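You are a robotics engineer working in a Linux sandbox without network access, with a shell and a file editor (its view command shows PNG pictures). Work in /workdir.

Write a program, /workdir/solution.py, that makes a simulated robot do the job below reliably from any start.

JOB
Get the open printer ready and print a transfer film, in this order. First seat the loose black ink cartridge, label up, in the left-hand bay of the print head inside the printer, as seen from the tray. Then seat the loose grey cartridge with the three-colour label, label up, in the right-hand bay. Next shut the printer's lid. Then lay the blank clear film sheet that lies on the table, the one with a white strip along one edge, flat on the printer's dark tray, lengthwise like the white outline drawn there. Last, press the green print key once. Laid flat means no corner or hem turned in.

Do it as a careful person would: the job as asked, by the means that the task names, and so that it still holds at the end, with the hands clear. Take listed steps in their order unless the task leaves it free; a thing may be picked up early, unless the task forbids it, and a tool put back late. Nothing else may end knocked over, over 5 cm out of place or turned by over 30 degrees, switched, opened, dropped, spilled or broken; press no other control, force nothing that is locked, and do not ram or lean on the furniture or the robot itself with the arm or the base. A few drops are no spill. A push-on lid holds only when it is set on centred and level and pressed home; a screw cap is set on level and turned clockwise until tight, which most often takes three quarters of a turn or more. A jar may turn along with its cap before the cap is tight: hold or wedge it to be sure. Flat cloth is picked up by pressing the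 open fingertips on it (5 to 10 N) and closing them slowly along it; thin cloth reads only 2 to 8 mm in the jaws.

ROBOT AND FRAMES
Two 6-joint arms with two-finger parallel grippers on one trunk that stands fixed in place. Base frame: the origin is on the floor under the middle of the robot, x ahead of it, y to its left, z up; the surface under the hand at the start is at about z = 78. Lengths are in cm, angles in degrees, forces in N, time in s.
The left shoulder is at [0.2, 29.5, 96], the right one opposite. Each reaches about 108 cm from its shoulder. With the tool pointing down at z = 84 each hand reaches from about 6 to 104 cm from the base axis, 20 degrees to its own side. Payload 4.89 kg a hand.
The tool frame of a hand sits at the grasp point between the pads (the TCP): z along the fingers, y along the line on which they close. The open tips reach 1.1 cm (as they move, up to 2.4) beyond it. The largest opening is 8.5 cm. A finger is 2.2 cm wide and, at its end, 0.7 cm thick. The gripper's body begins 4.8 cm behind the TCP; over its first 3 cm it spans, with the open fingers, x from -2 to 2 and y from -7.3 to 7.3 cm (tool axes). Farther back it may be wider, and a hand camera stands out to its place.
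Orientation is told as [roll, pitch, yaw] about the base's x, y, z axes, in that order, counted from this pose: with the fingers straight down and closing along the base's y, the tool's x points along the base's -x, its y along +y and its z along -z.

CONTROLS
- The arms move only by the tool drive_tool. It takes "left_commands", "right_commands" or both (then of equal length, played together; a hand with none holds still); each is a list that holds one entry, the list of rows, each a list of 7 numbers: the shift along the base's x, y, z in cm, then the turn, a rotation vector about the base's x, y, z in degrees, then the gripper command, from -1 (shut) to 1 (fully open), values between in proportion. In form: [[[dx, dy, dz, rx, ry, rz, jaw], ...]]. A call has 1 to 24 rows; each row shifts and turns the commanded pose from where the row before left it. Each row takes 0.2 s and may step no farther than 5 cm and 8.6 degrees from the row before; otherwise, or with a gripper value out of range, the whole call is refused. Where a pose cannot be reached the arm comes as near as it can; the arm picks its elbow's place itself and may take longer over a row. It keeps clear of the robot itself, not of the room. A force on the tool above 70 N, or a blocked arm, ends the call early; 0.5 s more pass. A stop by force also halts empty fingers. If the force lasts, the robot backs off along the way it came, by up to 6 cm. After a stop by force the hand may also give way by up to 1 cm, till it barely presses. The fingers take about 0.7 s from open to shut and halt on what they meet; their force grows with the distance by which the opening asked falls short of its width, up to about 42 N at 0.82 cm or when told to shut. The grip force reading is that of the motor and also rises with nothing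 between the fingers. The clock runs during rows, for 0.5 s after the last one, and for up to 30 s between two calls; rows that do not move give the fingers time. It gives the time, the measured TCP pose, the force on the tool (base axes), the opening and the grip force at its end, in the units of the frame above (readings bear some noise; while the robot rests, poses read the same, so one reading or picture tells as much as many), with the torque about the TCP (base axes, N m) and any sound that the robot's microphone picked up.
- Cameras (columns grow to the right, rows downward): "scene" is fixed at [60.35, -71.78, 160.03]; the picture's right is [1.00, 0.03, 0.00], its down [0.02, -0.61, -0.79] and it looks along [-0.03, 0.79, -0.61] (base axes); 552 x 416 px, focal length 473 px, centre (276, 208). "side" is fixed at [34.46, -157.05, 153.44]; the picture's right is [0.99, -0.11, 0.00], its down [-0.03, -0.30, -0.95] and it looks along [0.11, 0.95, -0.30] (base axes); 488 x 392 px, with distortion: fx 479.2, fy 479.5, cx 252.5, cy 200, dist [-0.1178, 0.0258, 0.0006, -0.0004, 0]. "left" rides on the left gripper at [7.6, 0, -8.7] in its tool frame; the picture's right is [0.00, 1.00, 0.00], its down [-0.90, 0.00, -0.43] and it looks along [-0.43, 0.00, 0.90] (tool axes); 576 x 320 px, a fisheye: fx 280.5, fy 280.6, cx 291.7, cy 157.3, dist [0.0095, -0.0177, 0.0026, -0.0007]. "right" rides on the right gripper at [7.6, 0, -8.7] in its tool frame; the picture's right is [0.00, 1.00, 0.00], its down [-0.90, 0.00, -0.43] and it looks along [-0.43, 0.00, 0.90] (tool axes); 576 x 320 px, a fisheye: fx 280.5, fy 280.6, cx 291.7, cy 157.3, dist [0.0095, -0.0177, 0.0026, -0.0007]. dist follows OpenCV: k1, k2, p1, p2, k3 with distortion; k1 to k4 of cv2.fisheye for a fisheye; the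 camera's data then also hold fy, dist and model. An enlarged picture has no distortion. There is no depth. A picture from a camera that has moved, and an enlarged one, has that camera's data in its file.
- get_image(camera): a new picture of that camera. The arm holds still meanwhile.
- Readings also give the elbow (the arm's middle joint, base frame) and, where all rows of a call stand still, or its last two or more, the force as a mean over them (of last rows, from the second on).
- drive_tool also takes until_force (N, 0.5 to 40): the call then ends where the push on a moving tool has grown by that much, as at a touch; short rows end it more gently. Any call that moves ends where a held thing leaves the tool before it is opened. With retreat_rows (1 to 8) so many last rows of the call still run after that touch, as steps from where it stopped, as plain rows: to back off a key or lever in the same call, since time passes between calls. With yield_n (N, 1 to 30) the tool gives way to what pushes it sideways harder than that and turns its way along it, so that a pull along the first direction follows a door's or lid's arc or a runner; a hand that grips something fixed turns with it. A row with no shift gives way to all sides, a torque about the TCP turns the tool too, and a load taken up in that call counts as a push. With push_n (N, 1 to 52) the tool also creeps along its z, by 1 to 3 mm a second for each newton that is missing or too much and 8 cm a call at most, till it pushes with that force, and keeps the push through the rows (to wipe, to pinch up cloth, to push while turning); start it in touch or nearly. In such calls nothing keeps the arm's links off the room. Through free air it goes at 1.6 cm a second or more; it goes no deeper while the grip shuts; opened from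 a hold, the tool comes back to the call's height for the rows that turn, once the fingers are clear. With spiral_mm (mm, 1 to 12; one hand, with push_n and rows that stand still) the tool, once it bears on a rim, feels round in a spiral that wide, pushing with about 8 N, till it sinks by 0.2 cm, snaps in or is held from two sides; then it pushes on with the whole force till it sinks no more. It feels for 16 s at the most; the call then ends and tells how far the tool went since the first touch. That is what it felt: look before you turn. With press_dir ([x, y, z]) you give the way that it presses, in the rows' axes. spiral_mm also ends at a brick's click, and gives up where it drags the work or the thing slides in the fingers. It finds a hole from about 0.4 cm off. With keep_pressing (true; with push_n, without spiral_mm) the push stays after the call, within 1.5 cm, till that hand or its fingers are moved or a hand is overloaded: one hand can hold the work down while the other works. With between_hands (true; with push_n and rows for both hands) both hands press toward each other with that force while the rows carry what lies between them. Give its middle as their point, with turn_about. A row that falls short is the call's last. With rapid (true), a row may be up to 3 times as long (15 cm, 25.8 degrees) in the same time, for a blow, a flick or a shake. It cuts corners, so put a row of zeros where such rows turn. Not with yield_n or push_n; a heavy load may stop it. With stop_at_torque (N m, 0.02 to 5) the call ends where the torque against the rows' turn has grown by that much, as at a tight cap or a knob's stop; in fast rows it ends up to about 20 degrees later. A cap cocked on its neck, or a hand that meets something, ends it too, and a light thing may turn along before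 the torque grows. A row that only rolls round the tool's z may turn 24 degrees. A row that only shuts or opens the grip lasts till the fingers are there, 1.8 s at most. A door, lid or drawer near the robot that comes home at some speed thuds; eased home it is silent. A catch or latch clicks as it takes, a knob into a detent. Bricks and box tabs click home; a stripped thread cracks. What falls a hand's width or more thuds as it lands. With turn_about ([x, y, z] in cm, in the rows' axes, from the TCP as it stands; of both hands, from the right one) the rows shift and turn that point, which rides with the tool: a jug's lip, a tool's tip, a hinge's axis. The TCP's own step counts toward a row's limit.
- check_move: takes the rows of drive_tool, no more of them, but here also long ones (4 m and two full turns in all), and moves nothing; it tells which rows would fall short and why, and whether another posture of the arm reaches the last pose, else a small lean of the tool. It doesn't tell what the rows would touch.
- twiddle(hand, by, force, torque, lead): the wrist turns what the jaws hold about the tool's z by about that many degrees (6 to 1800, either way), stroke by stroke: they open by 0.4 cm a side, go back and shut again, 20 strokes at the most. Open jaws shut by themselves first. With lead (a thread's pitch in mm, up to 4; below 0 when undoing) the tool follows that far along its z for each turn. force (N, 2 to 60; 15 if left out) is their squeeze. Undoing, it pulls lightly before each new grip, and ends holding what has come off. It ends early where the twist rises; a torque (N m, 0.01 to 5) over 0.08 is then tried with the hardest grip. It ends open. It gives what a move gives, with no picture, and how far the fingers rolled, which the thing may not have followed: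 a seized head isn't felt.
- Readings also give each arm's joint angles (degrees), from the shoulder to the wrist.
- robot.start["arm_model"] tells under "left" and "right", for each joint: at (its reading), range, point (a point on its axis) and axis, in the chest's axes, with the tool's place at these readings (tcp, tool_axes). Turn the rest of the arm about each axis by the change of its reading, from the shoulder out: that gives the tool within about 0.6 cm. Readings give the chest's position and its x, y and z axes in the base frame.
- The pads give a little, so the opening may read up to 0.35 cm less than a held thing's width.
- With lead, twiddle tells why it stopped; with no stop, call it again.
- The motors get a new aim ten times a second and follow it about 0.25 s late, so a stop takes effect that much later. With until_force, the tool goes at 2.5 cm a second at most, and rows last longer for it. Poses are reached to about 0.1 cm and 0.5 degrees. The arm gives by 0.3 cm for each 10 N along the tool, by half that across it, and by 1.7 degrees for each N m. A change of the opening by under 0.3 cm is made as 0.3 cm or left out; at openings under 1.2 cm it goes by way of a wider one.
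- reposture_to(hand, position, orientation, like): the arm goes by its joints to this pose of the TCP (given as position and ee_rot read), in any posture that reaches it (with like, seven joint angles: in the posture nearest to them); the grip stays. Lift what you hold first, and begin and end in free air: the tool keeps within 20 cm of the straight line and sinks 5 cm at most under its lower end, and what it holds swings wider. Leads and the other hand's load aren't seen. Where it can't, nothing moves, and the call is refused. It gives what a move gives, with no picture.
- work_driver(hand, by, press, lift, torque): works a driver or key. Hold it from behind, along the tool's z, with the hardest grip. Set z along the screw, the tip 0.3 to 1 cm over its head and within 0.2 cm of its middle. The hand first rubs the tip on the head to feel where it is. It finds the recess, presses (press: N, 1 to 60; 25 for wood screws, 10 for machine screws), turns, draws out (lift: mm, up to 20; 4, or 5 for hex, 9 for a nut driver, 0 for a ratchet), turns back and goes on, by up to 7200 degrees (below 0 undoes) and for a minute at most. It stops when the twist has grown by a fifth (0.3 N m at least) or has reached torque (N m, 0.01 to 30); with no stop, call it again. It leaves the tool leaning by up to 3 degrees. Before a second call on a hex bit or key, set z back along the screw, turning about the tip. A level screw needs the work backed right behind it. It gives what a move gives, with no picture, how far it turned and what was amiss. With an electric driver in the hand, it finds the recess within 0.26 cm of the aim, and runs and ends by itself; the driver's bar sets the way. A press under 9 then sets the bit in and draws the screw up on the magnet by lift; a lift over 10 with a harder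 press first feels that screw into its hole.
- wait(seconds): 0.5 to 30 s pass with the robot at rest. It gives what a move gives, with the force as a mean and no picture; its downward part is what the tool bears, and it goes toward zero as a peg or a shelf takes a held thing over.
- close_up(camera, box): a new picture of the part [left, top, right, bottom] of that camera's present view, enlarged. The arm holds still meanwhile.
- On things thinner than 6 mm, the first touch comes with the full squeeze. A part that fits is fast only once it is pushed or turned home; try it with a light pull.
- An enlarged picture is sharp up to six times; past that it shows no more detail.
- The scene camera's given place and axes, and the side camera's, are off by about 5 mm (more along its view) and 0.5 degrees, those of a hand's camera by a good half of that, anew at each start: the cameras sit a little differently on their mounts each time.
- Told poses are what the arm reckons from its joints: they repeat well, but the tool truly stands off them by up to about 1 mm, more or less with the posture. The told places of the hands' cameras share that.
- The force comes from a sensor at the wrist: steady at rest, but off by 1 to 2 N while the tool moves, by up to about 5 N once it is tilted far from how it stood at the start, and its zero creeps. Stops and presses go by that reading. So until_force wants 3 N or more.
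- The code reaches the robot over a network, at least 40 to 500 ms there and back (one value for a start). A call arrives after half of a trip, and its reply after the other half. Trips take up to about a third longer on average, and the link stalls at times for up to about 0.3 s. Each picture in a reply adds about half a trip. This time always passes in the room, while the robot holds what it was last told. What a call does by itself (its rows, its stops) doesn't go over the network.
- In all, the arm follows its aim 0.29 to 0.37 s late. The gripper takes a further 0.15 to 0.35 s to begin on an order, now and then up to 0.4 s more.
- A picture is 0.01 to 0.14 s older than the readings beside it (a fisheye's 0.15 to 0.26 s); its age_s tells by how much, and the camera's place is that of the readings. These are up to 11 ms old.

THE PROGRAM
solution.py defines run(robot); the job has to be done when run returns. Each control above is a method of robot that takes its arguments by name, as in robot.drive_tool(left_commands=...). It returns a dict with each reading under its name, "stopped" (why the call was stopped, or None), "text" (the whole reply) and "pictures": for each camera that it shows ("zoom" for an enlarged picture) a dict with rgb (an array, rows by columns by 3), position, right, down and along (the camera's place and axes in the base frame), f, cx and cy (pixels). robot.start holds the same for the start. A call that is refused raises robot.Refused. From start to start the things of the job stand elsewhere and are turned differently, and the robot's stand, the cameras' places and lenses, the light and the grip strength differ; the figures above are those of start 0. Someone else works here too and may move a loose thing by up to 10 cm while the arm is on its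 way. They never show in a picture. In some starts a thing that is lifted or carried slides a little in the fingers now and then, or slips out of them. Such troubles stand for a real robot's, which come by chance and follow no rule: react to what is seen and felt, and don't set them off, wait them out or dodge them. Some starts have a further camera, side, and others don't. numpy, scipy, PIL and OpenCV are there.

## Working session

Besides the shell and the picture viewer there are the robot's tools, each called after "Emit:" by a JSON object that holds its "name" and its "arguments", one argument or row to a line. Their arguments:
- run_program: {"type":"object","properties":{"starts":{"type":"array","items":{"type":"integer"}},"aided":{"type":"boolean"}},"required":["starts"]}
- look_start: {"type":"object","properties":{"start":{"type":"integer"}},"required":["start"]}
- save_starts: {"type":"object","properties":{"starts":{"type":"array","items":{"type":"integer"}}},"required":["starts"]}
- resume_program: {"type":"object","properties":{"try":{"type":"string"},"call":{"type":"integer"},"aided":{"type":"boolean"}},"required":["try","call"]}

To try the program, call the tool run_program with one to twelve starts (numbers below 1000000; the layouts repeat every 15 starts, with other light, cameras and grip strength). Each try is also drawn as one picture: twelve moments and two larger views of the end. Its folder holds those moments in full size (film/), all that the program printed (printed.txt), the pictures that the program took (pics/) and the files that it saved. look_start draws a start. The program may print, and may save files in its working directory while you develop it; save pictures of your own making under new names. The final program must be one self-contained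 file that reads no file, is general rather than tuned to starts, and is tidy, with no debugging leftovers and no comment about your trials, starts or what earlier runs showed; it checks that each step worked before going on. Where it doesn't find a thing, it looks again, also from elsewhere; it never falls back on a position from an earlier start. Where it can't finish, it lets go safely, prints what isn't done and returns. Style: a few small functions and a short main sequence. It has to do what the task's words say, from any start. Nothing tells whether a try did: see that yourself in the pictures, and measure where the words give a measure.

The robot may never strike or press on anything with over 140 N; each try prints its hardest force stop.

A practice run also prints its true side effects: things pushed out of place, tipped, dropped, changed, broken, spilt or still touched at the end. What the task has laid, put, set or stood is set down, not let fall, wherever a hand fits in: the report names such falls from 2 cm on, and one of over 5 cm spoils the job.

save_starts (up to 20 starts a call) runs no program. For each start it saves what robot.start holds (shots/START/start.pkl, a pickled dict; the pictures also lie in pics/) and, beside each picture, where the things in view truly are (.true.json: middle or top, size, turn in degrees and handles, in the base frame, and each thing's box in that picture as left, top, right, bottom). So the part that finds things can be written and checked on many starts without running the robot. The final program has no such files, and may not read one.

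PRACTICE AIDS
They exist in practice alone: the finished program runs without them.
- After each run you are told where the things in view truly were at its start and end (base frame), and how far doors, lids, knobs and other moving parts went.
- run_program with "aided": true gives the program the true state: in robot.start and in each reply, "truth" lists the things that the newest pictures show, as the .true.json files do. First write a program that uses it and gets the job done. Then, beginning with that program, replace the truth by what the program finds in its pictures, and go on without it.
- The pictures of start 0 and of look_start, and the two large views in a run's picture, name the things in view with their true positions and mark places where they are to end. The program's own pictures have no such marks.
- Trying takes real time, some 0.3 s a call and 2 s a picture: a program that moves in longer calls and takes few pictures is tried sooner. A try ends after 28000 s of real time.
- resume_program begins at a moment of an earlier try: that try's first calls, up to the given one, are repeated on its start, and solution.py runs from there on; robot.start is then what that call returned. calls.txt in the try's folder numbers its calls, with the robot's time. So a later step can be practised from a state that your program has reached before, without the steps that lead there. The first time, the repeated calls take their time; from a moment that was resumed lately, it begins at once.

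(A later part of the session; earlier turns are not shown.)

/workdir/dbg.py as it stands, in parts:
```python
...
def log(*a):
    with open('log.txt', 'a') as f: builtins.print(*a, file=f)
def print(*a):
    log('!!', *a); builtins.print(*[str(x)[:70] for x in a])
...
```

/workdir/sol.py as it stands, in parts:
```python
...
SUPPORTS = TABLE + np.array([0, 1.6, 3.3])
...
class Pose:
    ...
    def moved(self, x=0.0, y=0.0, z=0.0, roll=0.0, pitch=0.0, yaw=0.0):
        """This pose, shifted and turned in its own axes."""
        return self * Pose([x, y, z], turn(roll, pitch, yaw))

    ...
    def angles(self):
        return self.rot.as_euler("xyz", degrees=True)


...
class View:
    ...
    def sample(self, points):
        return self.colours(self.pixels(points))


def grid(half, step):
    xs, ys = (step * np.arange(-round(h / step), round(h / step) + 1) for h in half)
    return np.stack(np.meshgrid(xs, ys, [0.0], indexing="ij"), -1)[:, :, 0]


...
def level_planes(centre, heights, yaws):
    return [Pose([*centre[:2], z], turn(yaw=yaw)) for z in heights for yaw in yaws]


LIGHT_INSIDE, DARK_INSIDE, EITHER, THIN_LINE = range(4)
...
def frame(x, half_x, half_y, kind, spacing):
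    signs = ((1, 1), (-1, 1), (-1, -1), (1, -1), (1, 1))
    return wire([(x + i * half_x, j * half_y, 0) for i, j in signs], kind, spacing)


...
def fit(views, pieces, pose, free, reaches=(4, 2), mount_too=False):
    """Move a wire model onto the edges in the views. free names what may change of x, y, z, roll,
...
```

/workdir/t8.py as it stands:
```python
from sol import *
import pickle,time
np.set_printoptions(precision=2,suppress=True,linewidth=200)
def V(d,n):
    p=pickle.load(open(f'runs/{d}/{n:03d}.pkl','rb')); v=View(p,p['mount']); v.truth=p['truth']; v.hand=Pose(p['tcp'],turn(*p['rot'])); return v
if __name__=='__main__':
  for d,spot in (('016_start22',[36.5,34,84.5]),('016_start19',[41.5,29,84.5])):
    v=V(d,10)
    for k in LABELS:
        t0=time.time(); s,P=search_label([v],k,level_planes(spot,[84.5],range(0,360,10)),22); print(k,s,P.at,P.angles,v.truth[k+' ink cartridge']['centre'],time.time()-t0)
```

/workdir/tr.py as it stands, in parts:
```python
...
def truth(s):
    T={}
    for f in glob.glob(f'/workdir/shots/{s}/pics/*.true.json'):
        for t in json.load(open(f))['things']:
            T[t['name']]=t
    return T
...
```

```bash
cd /workdir && cat mont.py; cat sd.py; cat > m1.py <<'E'
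from t8 import *
import sys
def mont(items,out,cols=3,scale=1.0):
    ims=[]
    for d,n in items:
        v=V(d,n); im=v.image.astype(np.uint8).copy()
        im=cv2.resize(im,None,fx=scale,fy=scale,interpolation=cv2.INTER_CUBIC)
        cv2.putText(im,f'{d[-7:]} {n}',(5,15),0,0.5,(255,255,0),1)
        ims.append(im)
    while len(ims)%cols: ims.append(ims[0]*0)
    M=np.vstack([np.hstack(ims[i:i+cols]) for i in range(0,len(ims),cols)])
    cv2.imwrite(out,M[...,::-1])
if __name__=='__main__':
    d=sys.argv[1]
    mont([(d,int(n)) for n in sys.argv[2:]],'m.png')
E
python3 m1.py 019_start19 22 23 24 25 26 27; cp m.png m_a.png; python3 m1.py 019_start22 15 16 17 46 47 54; cp m.png m_b.png; grep -n "PIC 4[4-9]\|PIC 5[0-5]\|grasp" runs/019_start22/log.txt | cut -c1-260 | tail -40
```

```text
import sys
from PIL import Image
import numpy as np
def mont(files,out,cols=2,w=None):
    ims=[Image.open(f).convert('RGB') for f in files]
    if w: ims=[i.resize((w,int(i.height*w/i.width)),Image.LANCZOS) for i in ims]
    W=max(i.width for i in ims);H=max(i.height for i in ims)
    rows=(len(ims)+cols-1)//cols
    M=Image.new('RGB',(W*cols,H*rows))
    for k,i in enumerate(ims): M.paste(i,((k%cols)*W,(k//cols)*H))
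    M.save(out)
if __name__=='__main__':
    mont(sys.argv[4:],sys.argv[1],int(sys.argv[2]),int(sys.argv[3]))
import sys,re
L=open(sys.argv[1]+'/log.txt').read().split('\n'); kind='black'; last=None; pic=''
for i,l in enumerate(L):
    l=l.replace('find_cartridge','fc').replace('/go/toward','').replace('seat_cartridge','sc').replace('/search_label','')
    if l.startswith('DROP'): kind=l.split()[1]
    if 'PIC' in l:
        t=re.findall(r"\('(?:black |colour)', (\[[^)]*)\)",l); pic=l.split()[1]
        if t!=last and 'look_round' in l: print('    truth',t)
        if 'look_round' in l: last=t
    if l.startswith(('!!','DROP')) or ('stopped' in l and 'set_down/touch' not in l): print(i,l[:190])
    if l.startswith('  search') and 'stand_up' in l.split()[1][-9:]: print('   ',pic,l[:60])
    if l.startswith('  fit') and ('find_standing' in l or 'find_fallen' in l):
        s=float(L[i-1].split()[2]); sh=float(l.split()[-1])
        if 'find_standing' in l and (s>.5 or len(sys.argv)>2) or 'fallen' in l and s*sh>.25: print('   ',pic,l.split()[1][-8:],s,sh,l[l.index('['):l.index('share')])
34:grasp/go/toward t 71.5 [38.56, 34.71, 95.59] [0.1, 0.0, 97.5] F [0.2, 0.3, -0.4] w 6.03 j7 86.4 
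35:grasp/look/toward t 72.6 [38.52, 34.64, 88.52] [0.2, -0.1, 97.4] F [0.2, -0.4, 0.2] w 6.03 j7 86.5 
36:  PIC 14 grasp ('black ', [38.4, 34.8, 80.9], 7.0, 0) ('colour', [30.4, 24.2, 80.9], -58.0, 0) ('blank ', [30.0, 4.0, 78.0], None, None)
37:  search grasp/search_label 0.89 [38.52 34.57 83.82] [ 0.    0.   97.42] 0.0s
38:  fit grasp [38.51 34.61 83.82] [ 0.    0.   97.05] share 1.00 
39:grasp/take/go/toward t 75.3 [38.54, 34.55, 88.53] [0.1, -0.1, 96.9] F [-0.1, 0.2, -0.1] w 5.24 j7 86.1 
40:grasp/take/go/toward t 76.2 [38.49, 34.63, 87.0] [0.1, -0.1, 96.9] F [-0.1, -0.3, -0.3] w 5.24 j7 86.0 
41:grasp/take/touch/toward t 78.7 [38.5, 34.66, 83.48] [0.1, 0.0, 97.4] F [0.3, -0.5, 0.3] w 5.24 j7 86.4 
42:grasp/take/grip t 80.3 [38.49, 34.68, 83.5] [-0.1, 0.3, 97.4] F [-0.2, -0.2, 0.6] w 2.6 j7 86.1 
143:grasp/go/toward t 255.9 [30.54, 24.17, 95.48] [0.1, -0.1, 31.8] F [0.2, 0.2, -0.2] w 6.01 j7 41.7  stops so far: 6, the hardest at 92 N
144:grasp/look/toward t 257.0 [30.41, 24.09, 88.53] [0.2, 0.0, 31.7] F [0.0, 0.0, 0.0] w 6.01 j7 41.8  stops so far: 6, the hardest at 92 N
145:  PIC 33 grasp ('black ', [63.2, 7.3, 83.8], -145.0, 90) ('colour', [30.4, 24.2, 80.9], -58.0, 0) ('blank ', [30.0, 4.0, 78.0], None, None)
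146:  search grasp/search_label 0.87 [30.49 24.12 83.8 ] [ 0.    0.   31.75] 0.0s
147:  fit grasp [30.46 24.11 83.8 ] [ 0.    0.   31.82] share 1.00 
148:grasp/take/go/toward t 259.7 [30.42, 24.1, 88.54] [0.1, -0.1, 31.7] F [-0.2, -0.6, -0.3] w 5.19 j7 41.8  stops so far: 6, the hardest at 92 N
149:grasp/take/go/toward t 260.6 [30.53, 24.13, 86.95] [-0.2, 0.1, 31.7] F [0.0, -0.4, -0.4] w 5.19 j7 41.4  stops so far: 6, the hardest at 92 N
150:grasp/take/touch/toward t 263.1 [30.43, 24.1, 83.53] [-0.2, 0.2, 31.7] F [-0.4, 0.0, 0.2] w 5.19 j7 41.4  stops so far: 6, the hardest at 92 N
151:grasp/take/grip t 265.1 [30.44, 24.1, 83.55] [-0.2, 0.1, 31.7] F [-0.4, -0.3, 0.4] w 2.6 j7 41.5  stops so far: 6, the hardest at 92 N
227:  PIC 44 find_cartridge/find_cartridge/look_round ('black ', [63.7, 6.9, 83.8], -146.0, 90) ('colour', [55.7, 10.9, 84.4], -180.0, 0) ('blank ', [30.0, 4.0, 78.0], None, None)
229:  PIC 45 find_cartridge/find_cartridge/look_round ('black ', [63.7, 6.9, 83.8], -146.0, 90) ('colour', [55.7, 10.9, 84.4], -180.0, 0) ('blank ', [30.0, 4.0, 78.0], None, None)
231:  PIC 46 find_cartridge/find_cartridge/look_round ('black ', [63.7, 6.9, 83.8], -146.0, 90) ('colour', [55.7, 10.9, 84.4], -180.0, 0) ('blank ', [30.0, 4.0, 78.0], None, None)
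234:grasp/go/toward t 415.7 [55.78, 10.8, 99.0] [0.0, -0.3, -90.0] F [0.2, -0.1, 0.2] w 6.08 j7 -71.2  stops so far: 6, the hardest at 92 N
235:grasp/look/toward t 416.8 [55.76, 10.9, 92.03] [0.4, 0.0, -89.4] F [-0.2, -0.4, 0.4] w 6.08 j7 -70.6  stops so far: 6, the hardest at 92 N
236:  PIC 47 grasp ('black ', [63.7, 6.9, 83.8], -146.0, 90) ('colour', [55.7, 10.9, 84.4], -180.0, 0) ('blank ', [30.0, 4.0, 78.0], None, None)
237:  search grasp/search_label 0.53 [55.79 10.82 87.28] [  0.     0.   -89.71] 0.0s
243:  PIC 48 find_cartridge/look_round ('black ', [63.7, 6.9, 83.8], -146.0, 90) ('colour', [55.7, 10.9, 84.4], -180.0, 0) ('blank ', [30.0, 4.0, 78.0], None, None)
245:  PIC 49 find_cartridge/look_round ('black ', [63.7, 6.9, 83.8], -146.0, 90) ('colour', [55.7, 10.9, 84.4], -180.0, 0) ('blank ', [30.0, 4.0, 78.0], None, None)
247:  PIC 50 find_cartridge/look_round ('black ', [63.7, 6.9, 83.8], -146.0, 90) ('colour', [55.7, 10.9, 84.4], -180.0, 0) ('blank ', [30.0, 4.0, 78.0], None, None)
251:  PIC 51 find_cartridge/look_round ('black ', [63.7, 6.9, 83.8], -146.0, 90) ('colour', [55.7, 10.9, 84.4], -180.0, 0) ('blank ', [30.0, 4.0, 78.0], None, None)
253:  PIC 52 find_cartridge/look_round ('black ', [63.7, 6.9, 83.8], -146.0, 90) ('colour', [55.7, 10.9, 84.4], -180.0, 0) ('blank ', [30.0, 4.0, 78.0], None, None)
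255:  PIC 53 find_cartridge/look_round ('black ', [63.7, 6.9, 83.8], -146.0, 90) ('colour', [55.7, 10.9, 84.4], -180.0, 0) ('blank ', [30.0, 4.0, 78.0], None, None)
258:grasp/go/toward t 463.5 [55.84, 10.81, 99.0] [-0.2, -0.1, -89.3] F [0.5, -0.1, 0.2] w 6.03 j7 -70.5  stops so far: 6, the hardest at 92 N
259:grasp/look/toward t 464.6 [55.76, 10.89, 92.05] [0.2, 0.2, -89.2] F [-0.5, -0.1, 0.1] w 6.03 j7 -70.3  stops so far: 6, the hardest at 92 N
260:  PIC 54 grasp ('black ', [63.7, 6.9, 83.8], -146.0, 90) ('colour', [55.7, 10.9, 84.4], -180.0, 0) ('blank ', [30.0, 4.0, 78.0], None, None)
261:  search grasp/search_label 0.54 [55.78 10.83 87.31] [  0.     0.   -89.34] 0.0s
```

View /workdir/m_a.png

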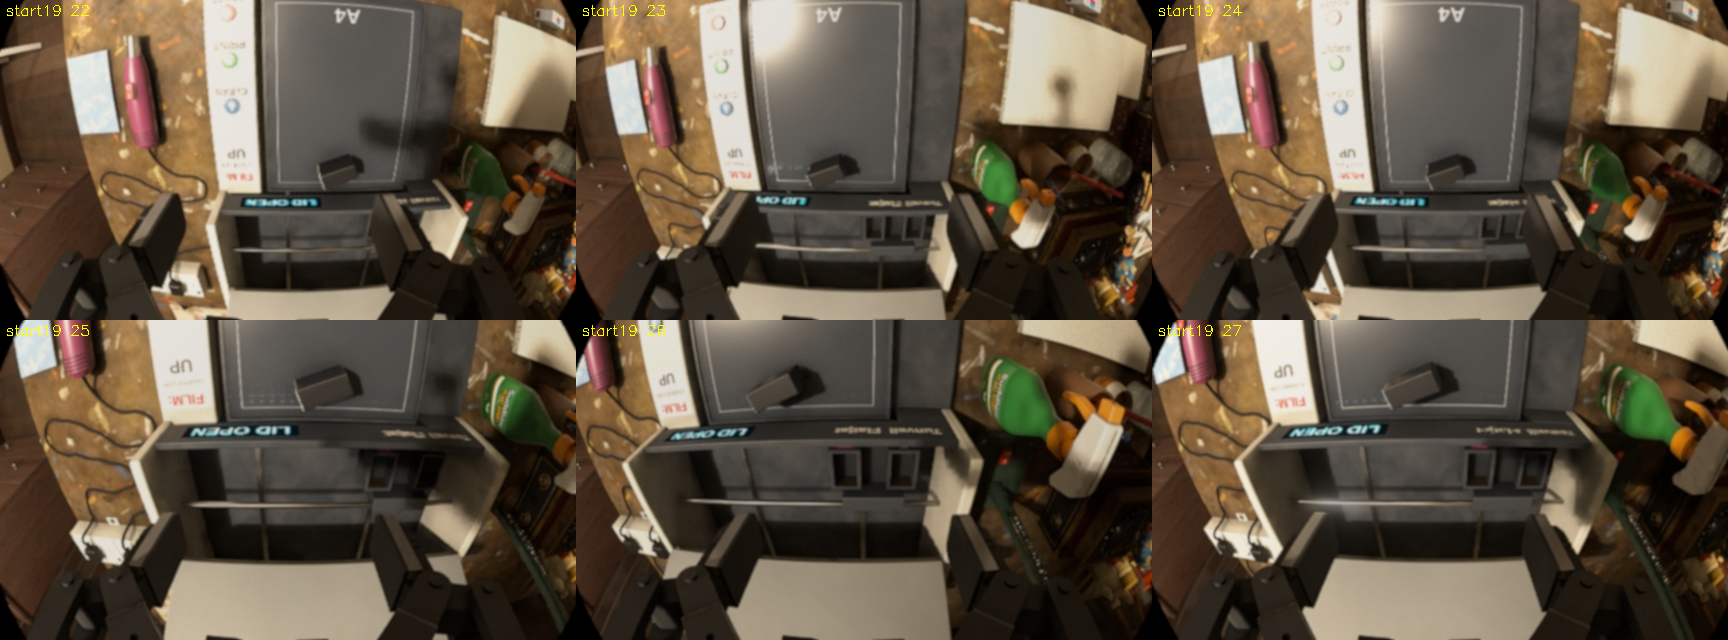

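View /workdir/m_b.png

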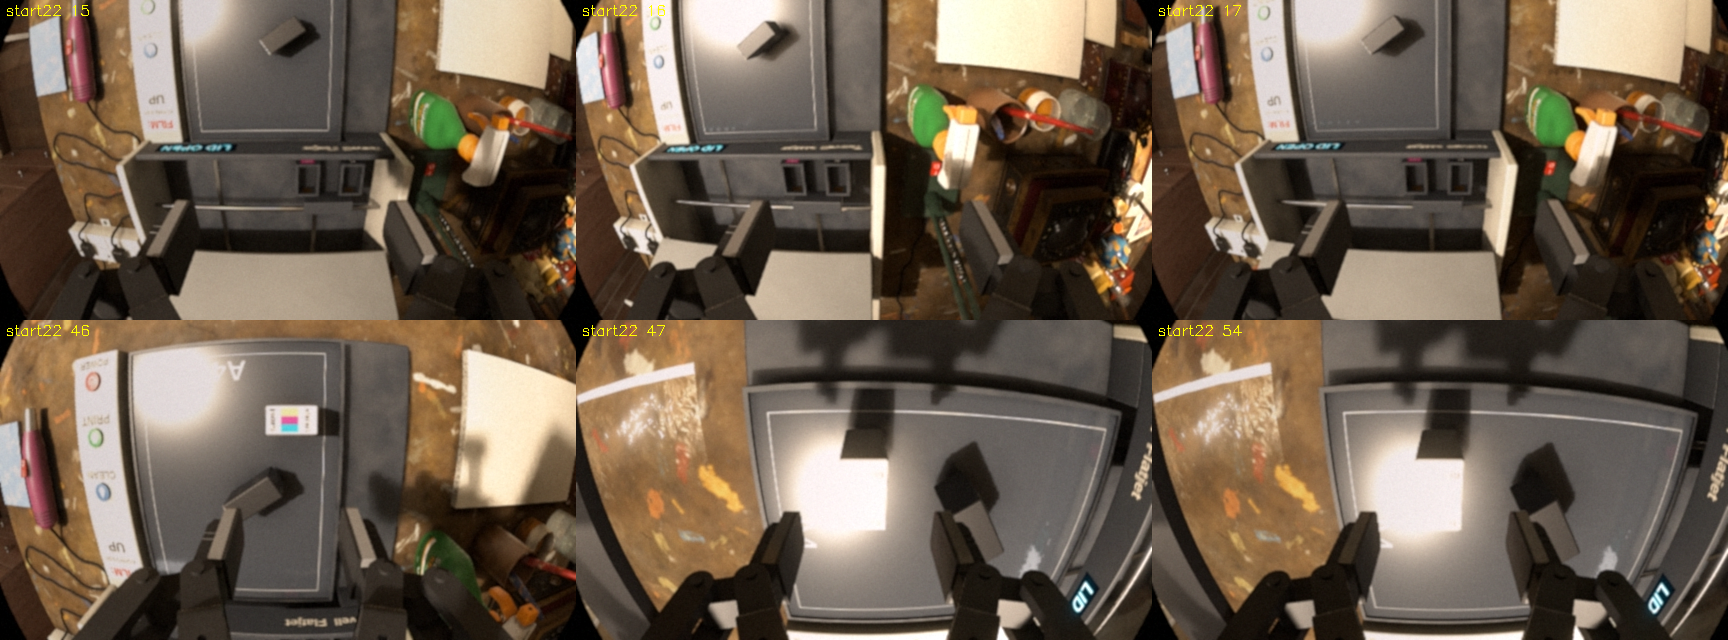

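```bash
cd /workdir && python3 - <<'E'
from t8 import *
for d,n in (('019_start19',25),('019_start22',15),('019_start22',46),('019_start22',36),('019_start19',48),('019_start19',60)):
    try:
        v=V(d,n)
        for k,x in v.truth.items():
            if 'ink c' in k: print(d,n,x)
    except Exception as e: print(e)
E
grep -n "stand_up" runs/019_start19/log.txt | grep -v "PIC\|search\|fit" | cut -c1-250 | tail -14; grep -h '!!' runs/01[5-8]_start*/log.txt | cut -c1-200
```

```text
019_start19 25 {'name': 'black ink cartridge', 'centre': [79.8, -1.8, 83.8], 'size': [2.6, 4.6, 5.8], 'yaw': -159.0, 'tilt': 90, 'foot_top_z': [81.5, 86.1]}
019_start19 25 {'name': 'colour ink cartridge', 'centre': [47.3, 43.7, 80.9], 'size': [2.6, 4.6, 5.8], 'yaw': 173.0, 'tilt': 0, 'foot_top_z': [78.0, 83.8]}
019_start22 15 {'name': 'black ink cartridge', 'centre': [63.2, 7.3, 83.8], 'size': [2.6, 4.6, 5.8], 'yaw': -145.0, 'tilt': 90, 'foot_top_z': [81.5, 86.1]}
019_start22 15 {'name': 'colour ink cartridge', 'centre': [30.4, 24.2, 80.9], 'size': [2.6, 4.6, 5.8], 'yaw': -58.0, 'tilt': 0, 'foot_top_z': [78.0, 83.8]}
019_start22 46 {'name': 'black ink cartridge', 'centre': [63.7, 6.9, 83.8], 'size': [2.6, 4.6, 5.8], 'yaw': -146.0, 'tilt': 90, 'foot_top_z': [81.5, 86.1]}
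019_start22 46 {'name': 'colour ink cartridge', 'centre': [55.7, 10.9, 84.4], 'size': [2.6, 4.6, 5.8], 'yaw': -180.0, 'tilt': 0, 'foot_top_z': [81.5, 87.3]}
019_start22 36 {'name': 'black ink cartridge', 'centre': [63.7, 6.9, 83.8], 'size': [2.6, 4.6, 5.8], 'yaw': -146.0, 'tilt': 90, 'foot_top_z': [81.5, 86.1]}
019_start22 36 {'name': 'colour ink cartridge', 'centre': [54.7, 6.5, 83.8], 'size': [2.6, 4.6, 5.8], 'yaw': -78.0, 'tilt': 90, 'foot_top_z': [81.5, 86.1]}
019_start19 48 {'name': 'black ink cartridge', 'centre': [79.8, -1.8, 83.8], 'size': [2.6, 4.6, 5.8], 'yaw': -159.0, 'tilt': 90, 'foot_top_z': [81.5, 86.1]}
019_start19 48 {'name': 'colour ink cartridge', 'centre': [47.3, 43.7, 80.9], 'size': [2.6, 4.6, 5.8], 'yaw': 173.0, 'tilt': 0, 'foot_top_z': [78.0, 83.8]}
019_start19 60 {'name': 'black ink cartridge', 'centre': [79.8, -1.8, 83.8], 'size': [2.6, 4.6, 5.8], 'yaw': -159.0, 'tilt': 90, 'foot_top_z': [81.5, 86.1]}
019_start19 60 {'name': 'colour ink cartridge', 'centre': [47.8, 11.7, 79.3], 'size': [2.6, 4.6, 5.8], 'yaw': -157.0, 'tilt': 90, 'foot_top_z': [78.0, 80.6]}
158:find_cartridge/stand_up/take/go/toward t 302.1 [89.61, 12.82, 98.84] [-0.1, -10.0, 0.4] F [0.3, -0.1, -0.3] w 5.24 j7 11.3 
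159:find_cartridge/stand_up/take/go/toward t 303.5 [89.46, 12.81, 90.52] [-0.1, -9.4, 0.4] F [-0.8, -0.8, 1.3] w 5.24 j7 11.3 
160:find_cartridge/stand_up/take/touch/toward t 304.8 [89.38, 12.7, 90.03] [0.0, -9.4, 0.4] F [-0.1, -2.4, -0.4] w 5.15 j7 11.4 stopped in row 3 (left hand): the force on the tool changed by as much as was asked; the commanded pose now lies on the ro
191:find_cartridge/stand_up/take/go/toward t 362.6 [89.52, 12.87, 98.58] [0.2, -10.0, 0.0] F [-0.6, -0.5, 0.8] w 5.24 j7 10.9 
192:find_cartridge/stand_up/take/go/toward t 364.1 [89.67, 12.77, 90.27] [0.4, -9.9, 0.0] F [0.1, -1.1, 1.1] w 5.2 j7 11.0 
193:find_cartridge/stand_up/take/touch/toward t 365.4 [89.61, 12.73, 90.1] [0.4, -9.9, 0.0] F [-0.7, -3.0, -0.2] w 5.2 j7 11.1 stopped in row 3 (left hand): the force on the tool changed by as much as was asked; the commanded pose now lies on the row
268:find_cartridge/stand_up/take/go/toward t 491.8 [47.74, 11.47, 92.61] [0.0, 0.0, -55.8] F [-0.1, 0.7, 0.9] w 7.25 j7 -34.7 
269:find_cartridge/stand_up/take/go/toward t 493.3 [47.62, 11.46, 84.15] [0.1, 0.0, -55.8] F [0.4, 0.5, 0.0] w 7.25 j7 -34.6 
270:find_cartridge/stand_up/take/touch/toward t 495.8 [47.54, 11.56, 81.53] [0.2, -0.1, -55.8] F [-0.9, 0.0, 0.9] w 7.25 j7 -34.6 stopped in row 9 (left hand): the force on the tool changed by as much as was asked; the commanded pose now lies on the 
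313:find_cartridge/stand_up/take/go/toward t 557.3 [47.71, 11.48, 92.61] [-0.3, -0.1, -55.8] F [0.1, 0.6, 0.2] w 7.25 j7 -34.8 
314:find_cartridge/stand_up/take/go/toward t 558.8 [47.65, 11.62, 84.07] [0.1, -0.1, -55.8] F [0.3, 0.8, 0.1] w 7.25 j7 -34.7 
315:find_cartridge/stand_up/take/touch/toward t 561.3 [47.67, 11.54, 81.5] [0.3, -0.2, -55.8] F [0.1, 0.5, 1.0] w 7.25 j7 -34.6 stopped in row 9 (left hand): the force on the tool changed by as much as was asked; the commanded pose now lies on the ro
!! seat_cartridge: the hand fell short of its goal
!! seat_cartridge: the black cartridge was not found
!! seat_cartridge: the hand fell short of its goal
!! seat_cartridge: the hand fell short of its goal
!! seat_cartridge: the hand fell short of its goal
!! seat_cartridge: the hand fell short of its goal
!! Not done: seat the black cartridge, seat the colour cartridge, shut the lid, lay the film on the tray, press the print key
!! seat_cartridge: the hand fell short of its goal
!! seat_cartridge: the hand fell short of its goal
!! seat_cartridge: the hand fell short of its goal
!! seat_cartridge: the hand fell short of its goal
!! seat_cartridge: the hand fell short of its goal
!! seat_cartridge: the hand fell short of its goal
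!! Not done: seat the black cartridge, seat the colour cartridge, shut the lid, lay the film on the tray, press the print key
!! The film is printed.
!! The film is printed.
!! The film is printed.
!! seat_cartridge: the hand was stopped: stopped in row 4 (left hand): the held thing left the tool; the commanded pose is now the measured one
!! The film is printed.
!! The film is printed.
!! seat_cartridge: the hand was stopped: stopped in row 10 (left hand): the held thing left the tool; the commanded pose is now the measured one
!! seat_cartridge: the colour cartridge was not found
!! seat_cartridge: the colour cartridge was not found
!! Not done: seat the colour cartridge, shut the lid, lay the film on the tray, press the print key
!! seat_cartridge: the hand was stopped: stopped in row 10 (left hand): the held thing left the tool; the commanded pose is now the measured one
!! The film is printed.
!! The film is printed.
```

```bash
cd /workdir && ls runs | tr '\n' ' '; ls shots | tr '\n' ' '; python3 - <<'E'
from m1 import *
import glob,os
ds=[os.path.basename(d) for d in sorted(glob.glob('runs/01[3-8]_start*')) if os.path.exists(d+'/002.pkl')]
seen={}
for d in ds: seen[d.split('start')[1]]=d
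print(seen)
mont([(d,2) for d in seen.values()],'m.png',cols=4,scale=0.7)
E
```

```text
002_start0 003_start0 004_start0 004_start1 005_start0 006_start0 006_start1 006_start8 006_start9 007_start0 008_start0 009_start0 010_start0 011_start4 012_start19 012_start20 012_start21 012_start22 013_start20 013_start21 013_start23 013_start24 013_start25 013_start26 013_start27 013_start28 014_start20 014_start21 014_start24 014_start25 014_start26 015_start19 015_start22 015_start30 016_start19 016_start22 017_start19 017_start22 018_start20 018_start21 018_start24 018_start25 018_start26 018_start31 019_start19 019_start22 0 1 10 11 12 13 14 15 16 17 18 19 2 3 4 5 6 7 8 9 {'19': '017_start19', '22': '017_start22', '20': '018_start20', '21': '018_start21', '24': '018_start24', '25': '018_start25', '26': '018_start26', '31': '018_start31'}
```

View /workdir/m.png

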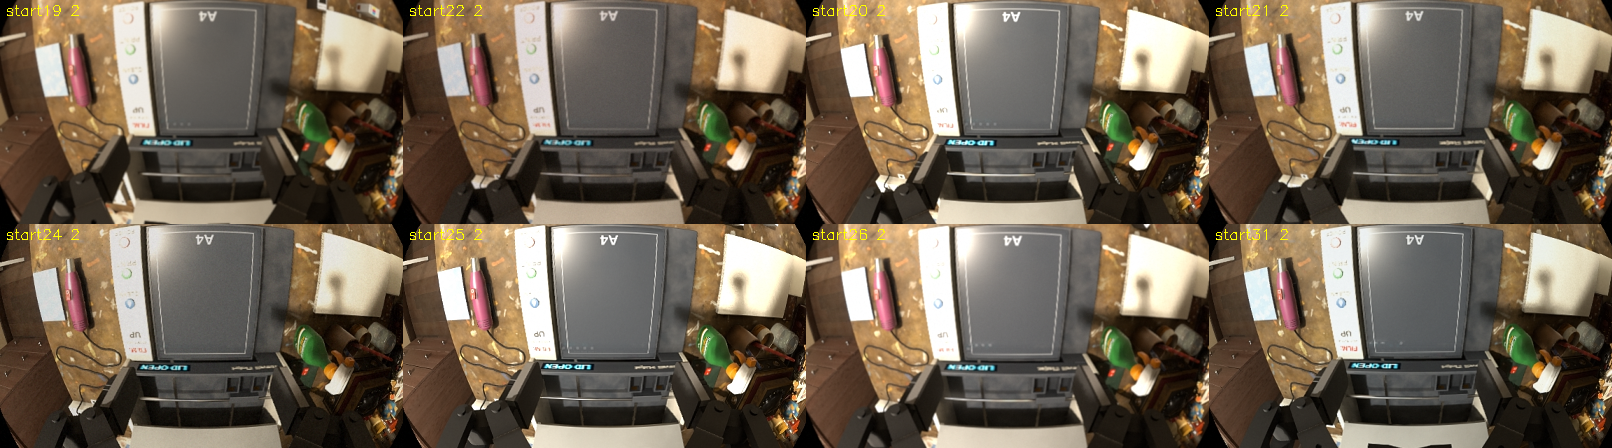

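```bash
cd /workdir && sed -n 245,270p runs/019_start19/log.txt | cut -c1-230; python3 m1.py 019_start19 52 53 54 55 56 57
```

```text
  fit find_cartridge/find_fallen [55.11  6.12 81.47] [ 0.    0.   90.29] share 0.55 
  search find_cartridge/find_fallen 0.47 [52.06 15.13 83.8 ] [ 0.  0. 90.] 3.2s
  fit find_cartridge/find_fallen [51.78 14.97 85.01] [ 0.    0.   89.36] share 0.56 
  search find_cartridge/find_fallen 0.45 [54.16  7.03 85.4 ] [ 0.  0. 90.] 3.2s
  fit find_cartridge/find_fallen [54.93  6.8  82.18] [ 0.    0.   90.25] share 0.50 
find_cartridge/look_round/look/toward t 479.2 [51.98, 4.48, 95.24] [-0.2, 10.2, -0.3] F [0.6, 1.1, 0.1] w 8.51 j7 23.8 
  PIC 56 find_cartridge/look_round ('black ', [79.8, -1.8, 83.8], -159.0, 90) ('colour', [47.8, 11.7, 79.3], -157.0, 90) ('blank ', [35.0, -1.0, 78.0], None, None)
find_cartridge/look_round/look/toward t 482.5 [51.89, 18.57, 95.24] [-0.2, 10.1, -0.3] F [0.2, 0.5, -0.5] w 8.51 j7 10.5 
  PIC 57 find_cartridge/look_round ('black ', [79.8, -1.8, 83.8], -159.0, 90) ('colour', [47.8, 11.7, 79.3], -157.0, 90) ('blank ', [35.0, -1.0, 78.0], None, None)
find_cartridge/look_round/look/toward t 485.2 [51.9, 11.59, 95.24] [0.2, 9.7, 0.4] F [0.0, 0.5, -0.6] w 8.51 j7 18.3 
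  PIC 58 find_cartridge/look_round ('black ', [79.8, -1.8, 83.8], -159.0, 90) ('colour', [47.8, 11.7, 79.3], -157.0, 90) ('blank ', [35.0, -1.0, 78.0], None, None)
  search find_cartridge/find_fallen 0.73 [47.66 11.53 80.6 ] [  0.   0. 120.] 0.4s
  fit find_cartridge/find_fallen [47.66 11.52 80.39] [  0.     0.   124.32] share 0.99 
  search find_cartridge/find_fallen 0.39 [47.75 12.59 80.6 ] [  0.   0. 130.] 0.4s
  fit find_cartridge/find_fallen [47.94 12.5  80.24] [  0.     0.   131.54] share 0.36 
  search find_cartridge/find_fallen 0.22 [48.26  8.53 85.9 ] [ 0.  0. 90.] 0.3s
  fit find_cartridge/find_fallen [48.29  8.64 86.43] [ 0.    0.   89.92] share 0.42 
  search find_cartridge/find_fallen 0.29 [49.61 14.53 82.6 ] [ 0.  0. 90.] 0.3s
  fit find_cartridge/find_fallen [49.56 14.53 82.66] [ 0.    0.   90.72] share 0.55 
  search find_cartridge/find_fallen 0.29 [47.22 12.53 87.1 ] [ 0.  0. 40.] 0.3s
  fit find_cartridge/find_fallen [47.19 12.62 87.28] [ 0.    0.   36.06] share 0.53 
  search find_cartridge/find_fallen 0.27 [49.46 13.63 83.8 ] [ 0.  0. 90.] 0.3s
  fit find_cartridge/find_fallen [49.38 13.54 83.62] [ 0.    0.   90.27] share 0.54 
find_cartridge/stand_up/take/go/toward t 491.8 [47.74, 11.47, 92.61] [0.0, 0.0, -55.8] F [-0.1, 0.7, 0.9] w 7.25 j7 -34.7 
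find_cartridge/stand_up/take/go/toward t 493.3 [47.62, 11.46, 84.15] [0.1, 0.0, -55.8] F [0.4, 0.5, 0.0] w 7.25 j7 -34.6 
find_cartridge/stand_up/take/touch/toward t 495.8 [47.54, 11.56, 81.53] [0.2, -0.1, -55.8] F [-0.9, 0.0, 0.9] w 7.25 j7 -34.6 stopped in row 9 (left hand): the force on the tool changed by as much as was asked; the commanded pose 
```

View /workdir/m.png

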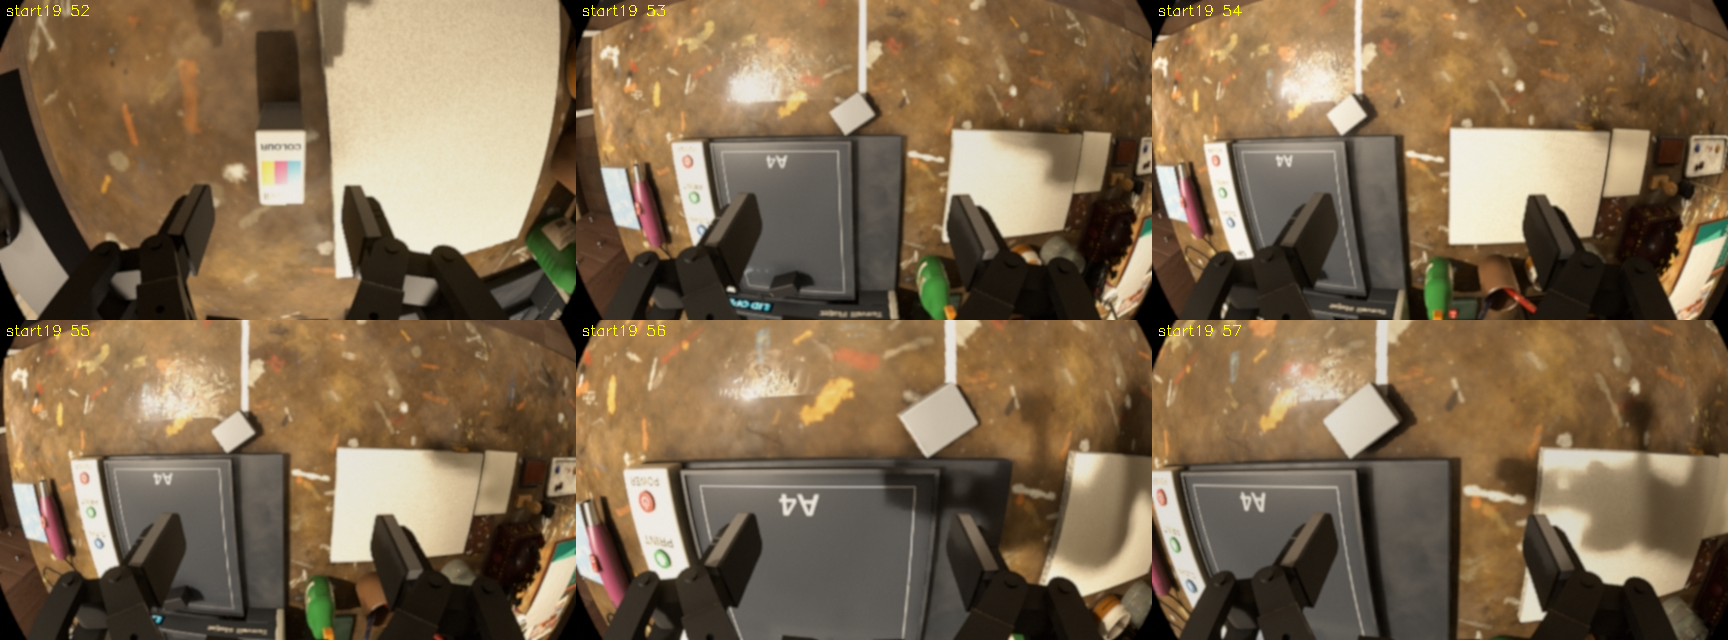

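```bash
cd /workdir && cat > fb.py <<'E'
from t8 import *
def face_scores(views, plane, points, step, half, c=0.03, pen=1.0):
    sides=0; inside=0
    nx,ny=(np.round(half/step)).astype(int)
    for view in views:
        image=cv2.GaussianBlur(np.log(view.sample(plane(points)).mean(-1)+12),(0,0),0.8)
        gx,gy=np.abs(np.gradient(image))
        ex=cv2.blur(np.tanh(np.maximum(gx-gy,0)/c),(2*ny-1,1))
        ey=cv2.blur(np.tanh(np.maximum(gy-gx,0)/c),(1,2*nx-1))
        sides=sides+np.array([np.roll(ex,nx,0),np.roll(ex,-nx,0),np.roll(ey,ny,1),np.roll(ey,-ny,1)])
        inside=inside+cv2.blur(np.tanh((gx+gy)/c/2),(2*ny-5,2*nx-5))
    return (sides/len(views)).prod(0)**.25-pen*inside/len(views)
def peaks(views,near,reach,step=0.15,K=5,**k):
    pts=grid((reach+3,reach+3),step); m=round(3/step); out=[]
    for size in ((5.8,4.6,2.6),(5.8,2.6,4.6)):
        for plane in level_planes(near,SUPPORTS+size[2],range(0,180,10)):
            s=face_scores(views,plane,pts,step,np.array(size[:2])/2,**k)[m:-m,m:-m].copy()
            for _ in range(2):
                _,v,_,(c,r)=cv2.minMaxLoc(s); out.append((v,plane.moved(*pts[r+m,c+m]),size)); s[max(0,r-20):r+20,max(0,c-20):c+20]=-1
    out.sort(key=lambda x:-x[0]); res=[]
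    for o in out:
        if all(np.linalg.norm(o[1].at[:2]-r[1].at[:2])>2.5 for r in res): res.append(o)
    return res[:K]
if __name__=='__main__':
  from multiprocessing import Pool
  def job(a):
    d,ns,kind,reach=a
    vs=[V(d,n) for n in ns]; t=vs[-1].truth[kind+' ink cartridge']; c=np.array(t['centre']); t0=time.time()
    o=f'{d} {ns} {kind} {c} {t["foot_top_z"]}\n'
    for s,P,size in peaks(vs,c+[3,2,0] if reach>5 else c,reach,K=4):
        F,_,sh=fit(vs,frame(0,size[0]/2,size[1]/2,EITHER,0.6),P,'x y z yaw')
        o+=f'    {s:.2f} {P.at} {P.angles[2]:.0f} {size} -> {F.at} {F.angles[2]:.0f} share {sh:.2f} {"TRUE" if np.linalg.norm(P.at[:2]-c[:2])<1.5 else ""}\n'
    return o+f'  {time.time()-t0:.1f}s'
  for o in Pool(8).map(job,[('019_start19',(22,23,24),'black',19),('019_start19',(25,26,27),'black',12),('019_start22',(15,16,17),'black',19),('019_start19',(53,54,55),'colour',19),('019_start19',(56,57,58),'colour',12),('019_start22',(34,35,36),'colour',19),('019_start22',(34,35,36),'black',19),('019_start22',(44,45,46),'black',12)]): print(o)
E
nproc; OMP_NUM_THREADS=1 python3 fb.py
```

```text
2
019_start19 (22, 23, 24) black [79.8 -1.8 83.8] [81.5, 86.1]
    0.47 [ 93.6 -13.   80.6] 0 (5.8, 4.6, 2.6) -> [ 92.04 -12.81  81.97] 0 share 0.74 
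    0.43 [79.53 -1.79 85.9 ] 110 (5.8, 2.6, 4.6) -> [79.64 -1.81 85.78] 111 share 0.87 TRUE
    0.38 [ 90.6 -12.1  83.9] 0 (5.8, 4.6, 2.6) -> [ 90.75 -12.22  83.58] 1 share 0.76 
    0.37 [100.8 -12.4  82.6] 90 (5.8, 2.6, 4.6) -> [101.65 -12.49  81.64] 90 share 1.00 
  10.0s
019_start19 (25, 26, 27) black [79.8 -1.8 83.8] [81.5, 86.1]
    0.51 [79.67 -1.74 85.9 ] 110 (5.8, 2.6, 4.6) -> [79.82 -1.89 85.6 ] 112 share 0.83 TRUE
    0.28 [81.15  6.05 82.6 ] 90 (5.8, 2.6, 4.6) -> [81.4   6.17 82.13] 90 share 0.57 
    0.25 [91.35 10.7  82.6 ] 0 (5.8, 2.6, 4.6) -> [90.91 10.5  83.15] 1 share 0.83 
    0.20 [ 89.25 -10.    85.9 ] 0 (5.8, 2.6, 4.6) -> [88.98 -9.98 86.44] -0 share 0.46 
  6.2s
019_start22 (15, 16, 17) black [63.2  7.3 83.8] [81.5, 86.1]
    0.39 [63.21  6.79 84.2 ] 130 (5.8, 2.6, 4.6) -> [63.31  7.04 85.57] 125 share 0.88 TRUE
    0.29 [79.4 20.1 82.6] 90 (5.8, 2.6, 4.6) -> [79.64 20.21 82.26] 90 share 0.86 
    0.25 [84.5 15.3 85.9] 0 (5.8, 2.6, 4.6) -> [84.89 15.36 85.  ] 1 share 0.85 
    0.23 [ 77.35 -11.25  85.9 ] 80 (5.8, 2.6, 4.6) -> [ 77.5  -11.37  85.5 ] 87 share 0.79 
  10.0s
019_start19 (53, 54, 55) colour [47.8 11.7 79.3] [78.0, 80.6]
    0.79 [47.73 11.52 80.6 ] 130 (5.8, 4.6, 2.6) -> [47.66 11.53 80.46] 125 share 0.99 TRUE
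    0.21 [53.8  16.55 80.6 ] 90 (5.8, 4.6, 2.6) -> [53.68 16.58 80.56] 90 share 0.66 
    0.15 [57.68 16.45 82.6 ] 80 (5.8, 2.6, 4.6) -> [57.51 16.36 83.06] 82 share 0.51 
    0.14 [54.25 -4.3  85.9 ] 90 (5.8, 2.6, 4.6) -> [53.51 -3.41 87.75] 90 share 0.54 
  9.8s
019_start19 (56, 57, 58) colour [47.8 11.7 79.3] [78.0, 80.6]
    0.79 [47.7  11.57 80.6 ] 120 (5.8, 4.6, 2.6) -> [47.66 11.53 80.4 ] 124 share 0.98 TRUE
    0.13 [54.7  3.8 82.6] 90 (5.8, 2.6, 4.6) -> [54.76  3.7  82.25] 90 share 0.49 
    0.06 [60.2  6.7 84.2] 130 (5.8, 2.6, 4.6) -> [59.82  6.88 84.48] 134 share 0.23 
    0.05 [58.3   0.95 84.2 ] 170 (5.8, 2.6, 4.6) -> [57.9   1.37 84.64] 170 share 0.21 
  6.7s
019_start22 (34, 35, 36) colour [54.7  6.5 83.8] [81.5, 86.1]
    0.63 [54.74  6.3  85.9 ] 10 (5.8, 2.6, 4.6) -> [54.83  6.37 86.03] 12 share 1.00 TRUE
    0.43 [63.77  6.98 85.9 ] 120 (5.8, 2.6, 4.6) -> [63.84  6.95 85.4 ] 123 share 0.85 
    0.36 [51.7 10.3 85.9] 90 (5.8, 2.6, 4.6) -> [51.7  10.02 86.5 ] 90 share 0.65 
    0.14 [ 73.41 -12.09  85.9 ] 80 (5.8, 2.6, 4.6) -> [ 73.3  -11.68  86.49] 85 share 0.71 
  10.0s
019_start22 (34, 35, 36) black [63.7  6.9 83.8] [81.5, 86.1]
    0.64 [54.81  6.35 85.9 ] 10 (5.8, 2.6, 4.6) -> [54.83  6.37 86.04] 12 share 1.00 
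    0.43 [64.01  6.66 85.9 ] 120 (5.8, 2.6, 4.6) -> [63.91  6.72 85.96] 123 share 0.94 TRUE
    0.37 [51.7  10.25 85.9 ] 90 (5.8, 2.6, 4.6) -> [51.7  10.01 86.51] 90 share 0.65 
    0.32 [85.6  15.35 84.2 ] 0 (5.8, 2.6, 4.6) -> [85.81 15.33 83.7 ] -1 share 0.81 
  9.8s
019_start22 (44, 45, 46) black [63.7  6.9 83.8] [81.5, 86.1]
    0.31 [63.79  7.05 85.9 ] 120 (5.8, 2.6, 4.6) -> [63.91  6.89 85.8 ] 124 share 0.88 TRUE
    0.24 [59.99 11.45 80.6 ] 80 (5.8, 4.6, 2.6) -> [60.04 11.51 80.69] 84 share 0.69 
    0.19 [55.9  10.85 85.9 ] 90 (5.8, 2.6, 4.6) -> [55.87 10.88 86.05] 90 share 0.86 
    0.12 [68.35  7.25 85.9 ] 0 (5.8, 2.6, 4.6) -> [68.06  7.31 86.56] 3 share 0.38 
  6.5s
```

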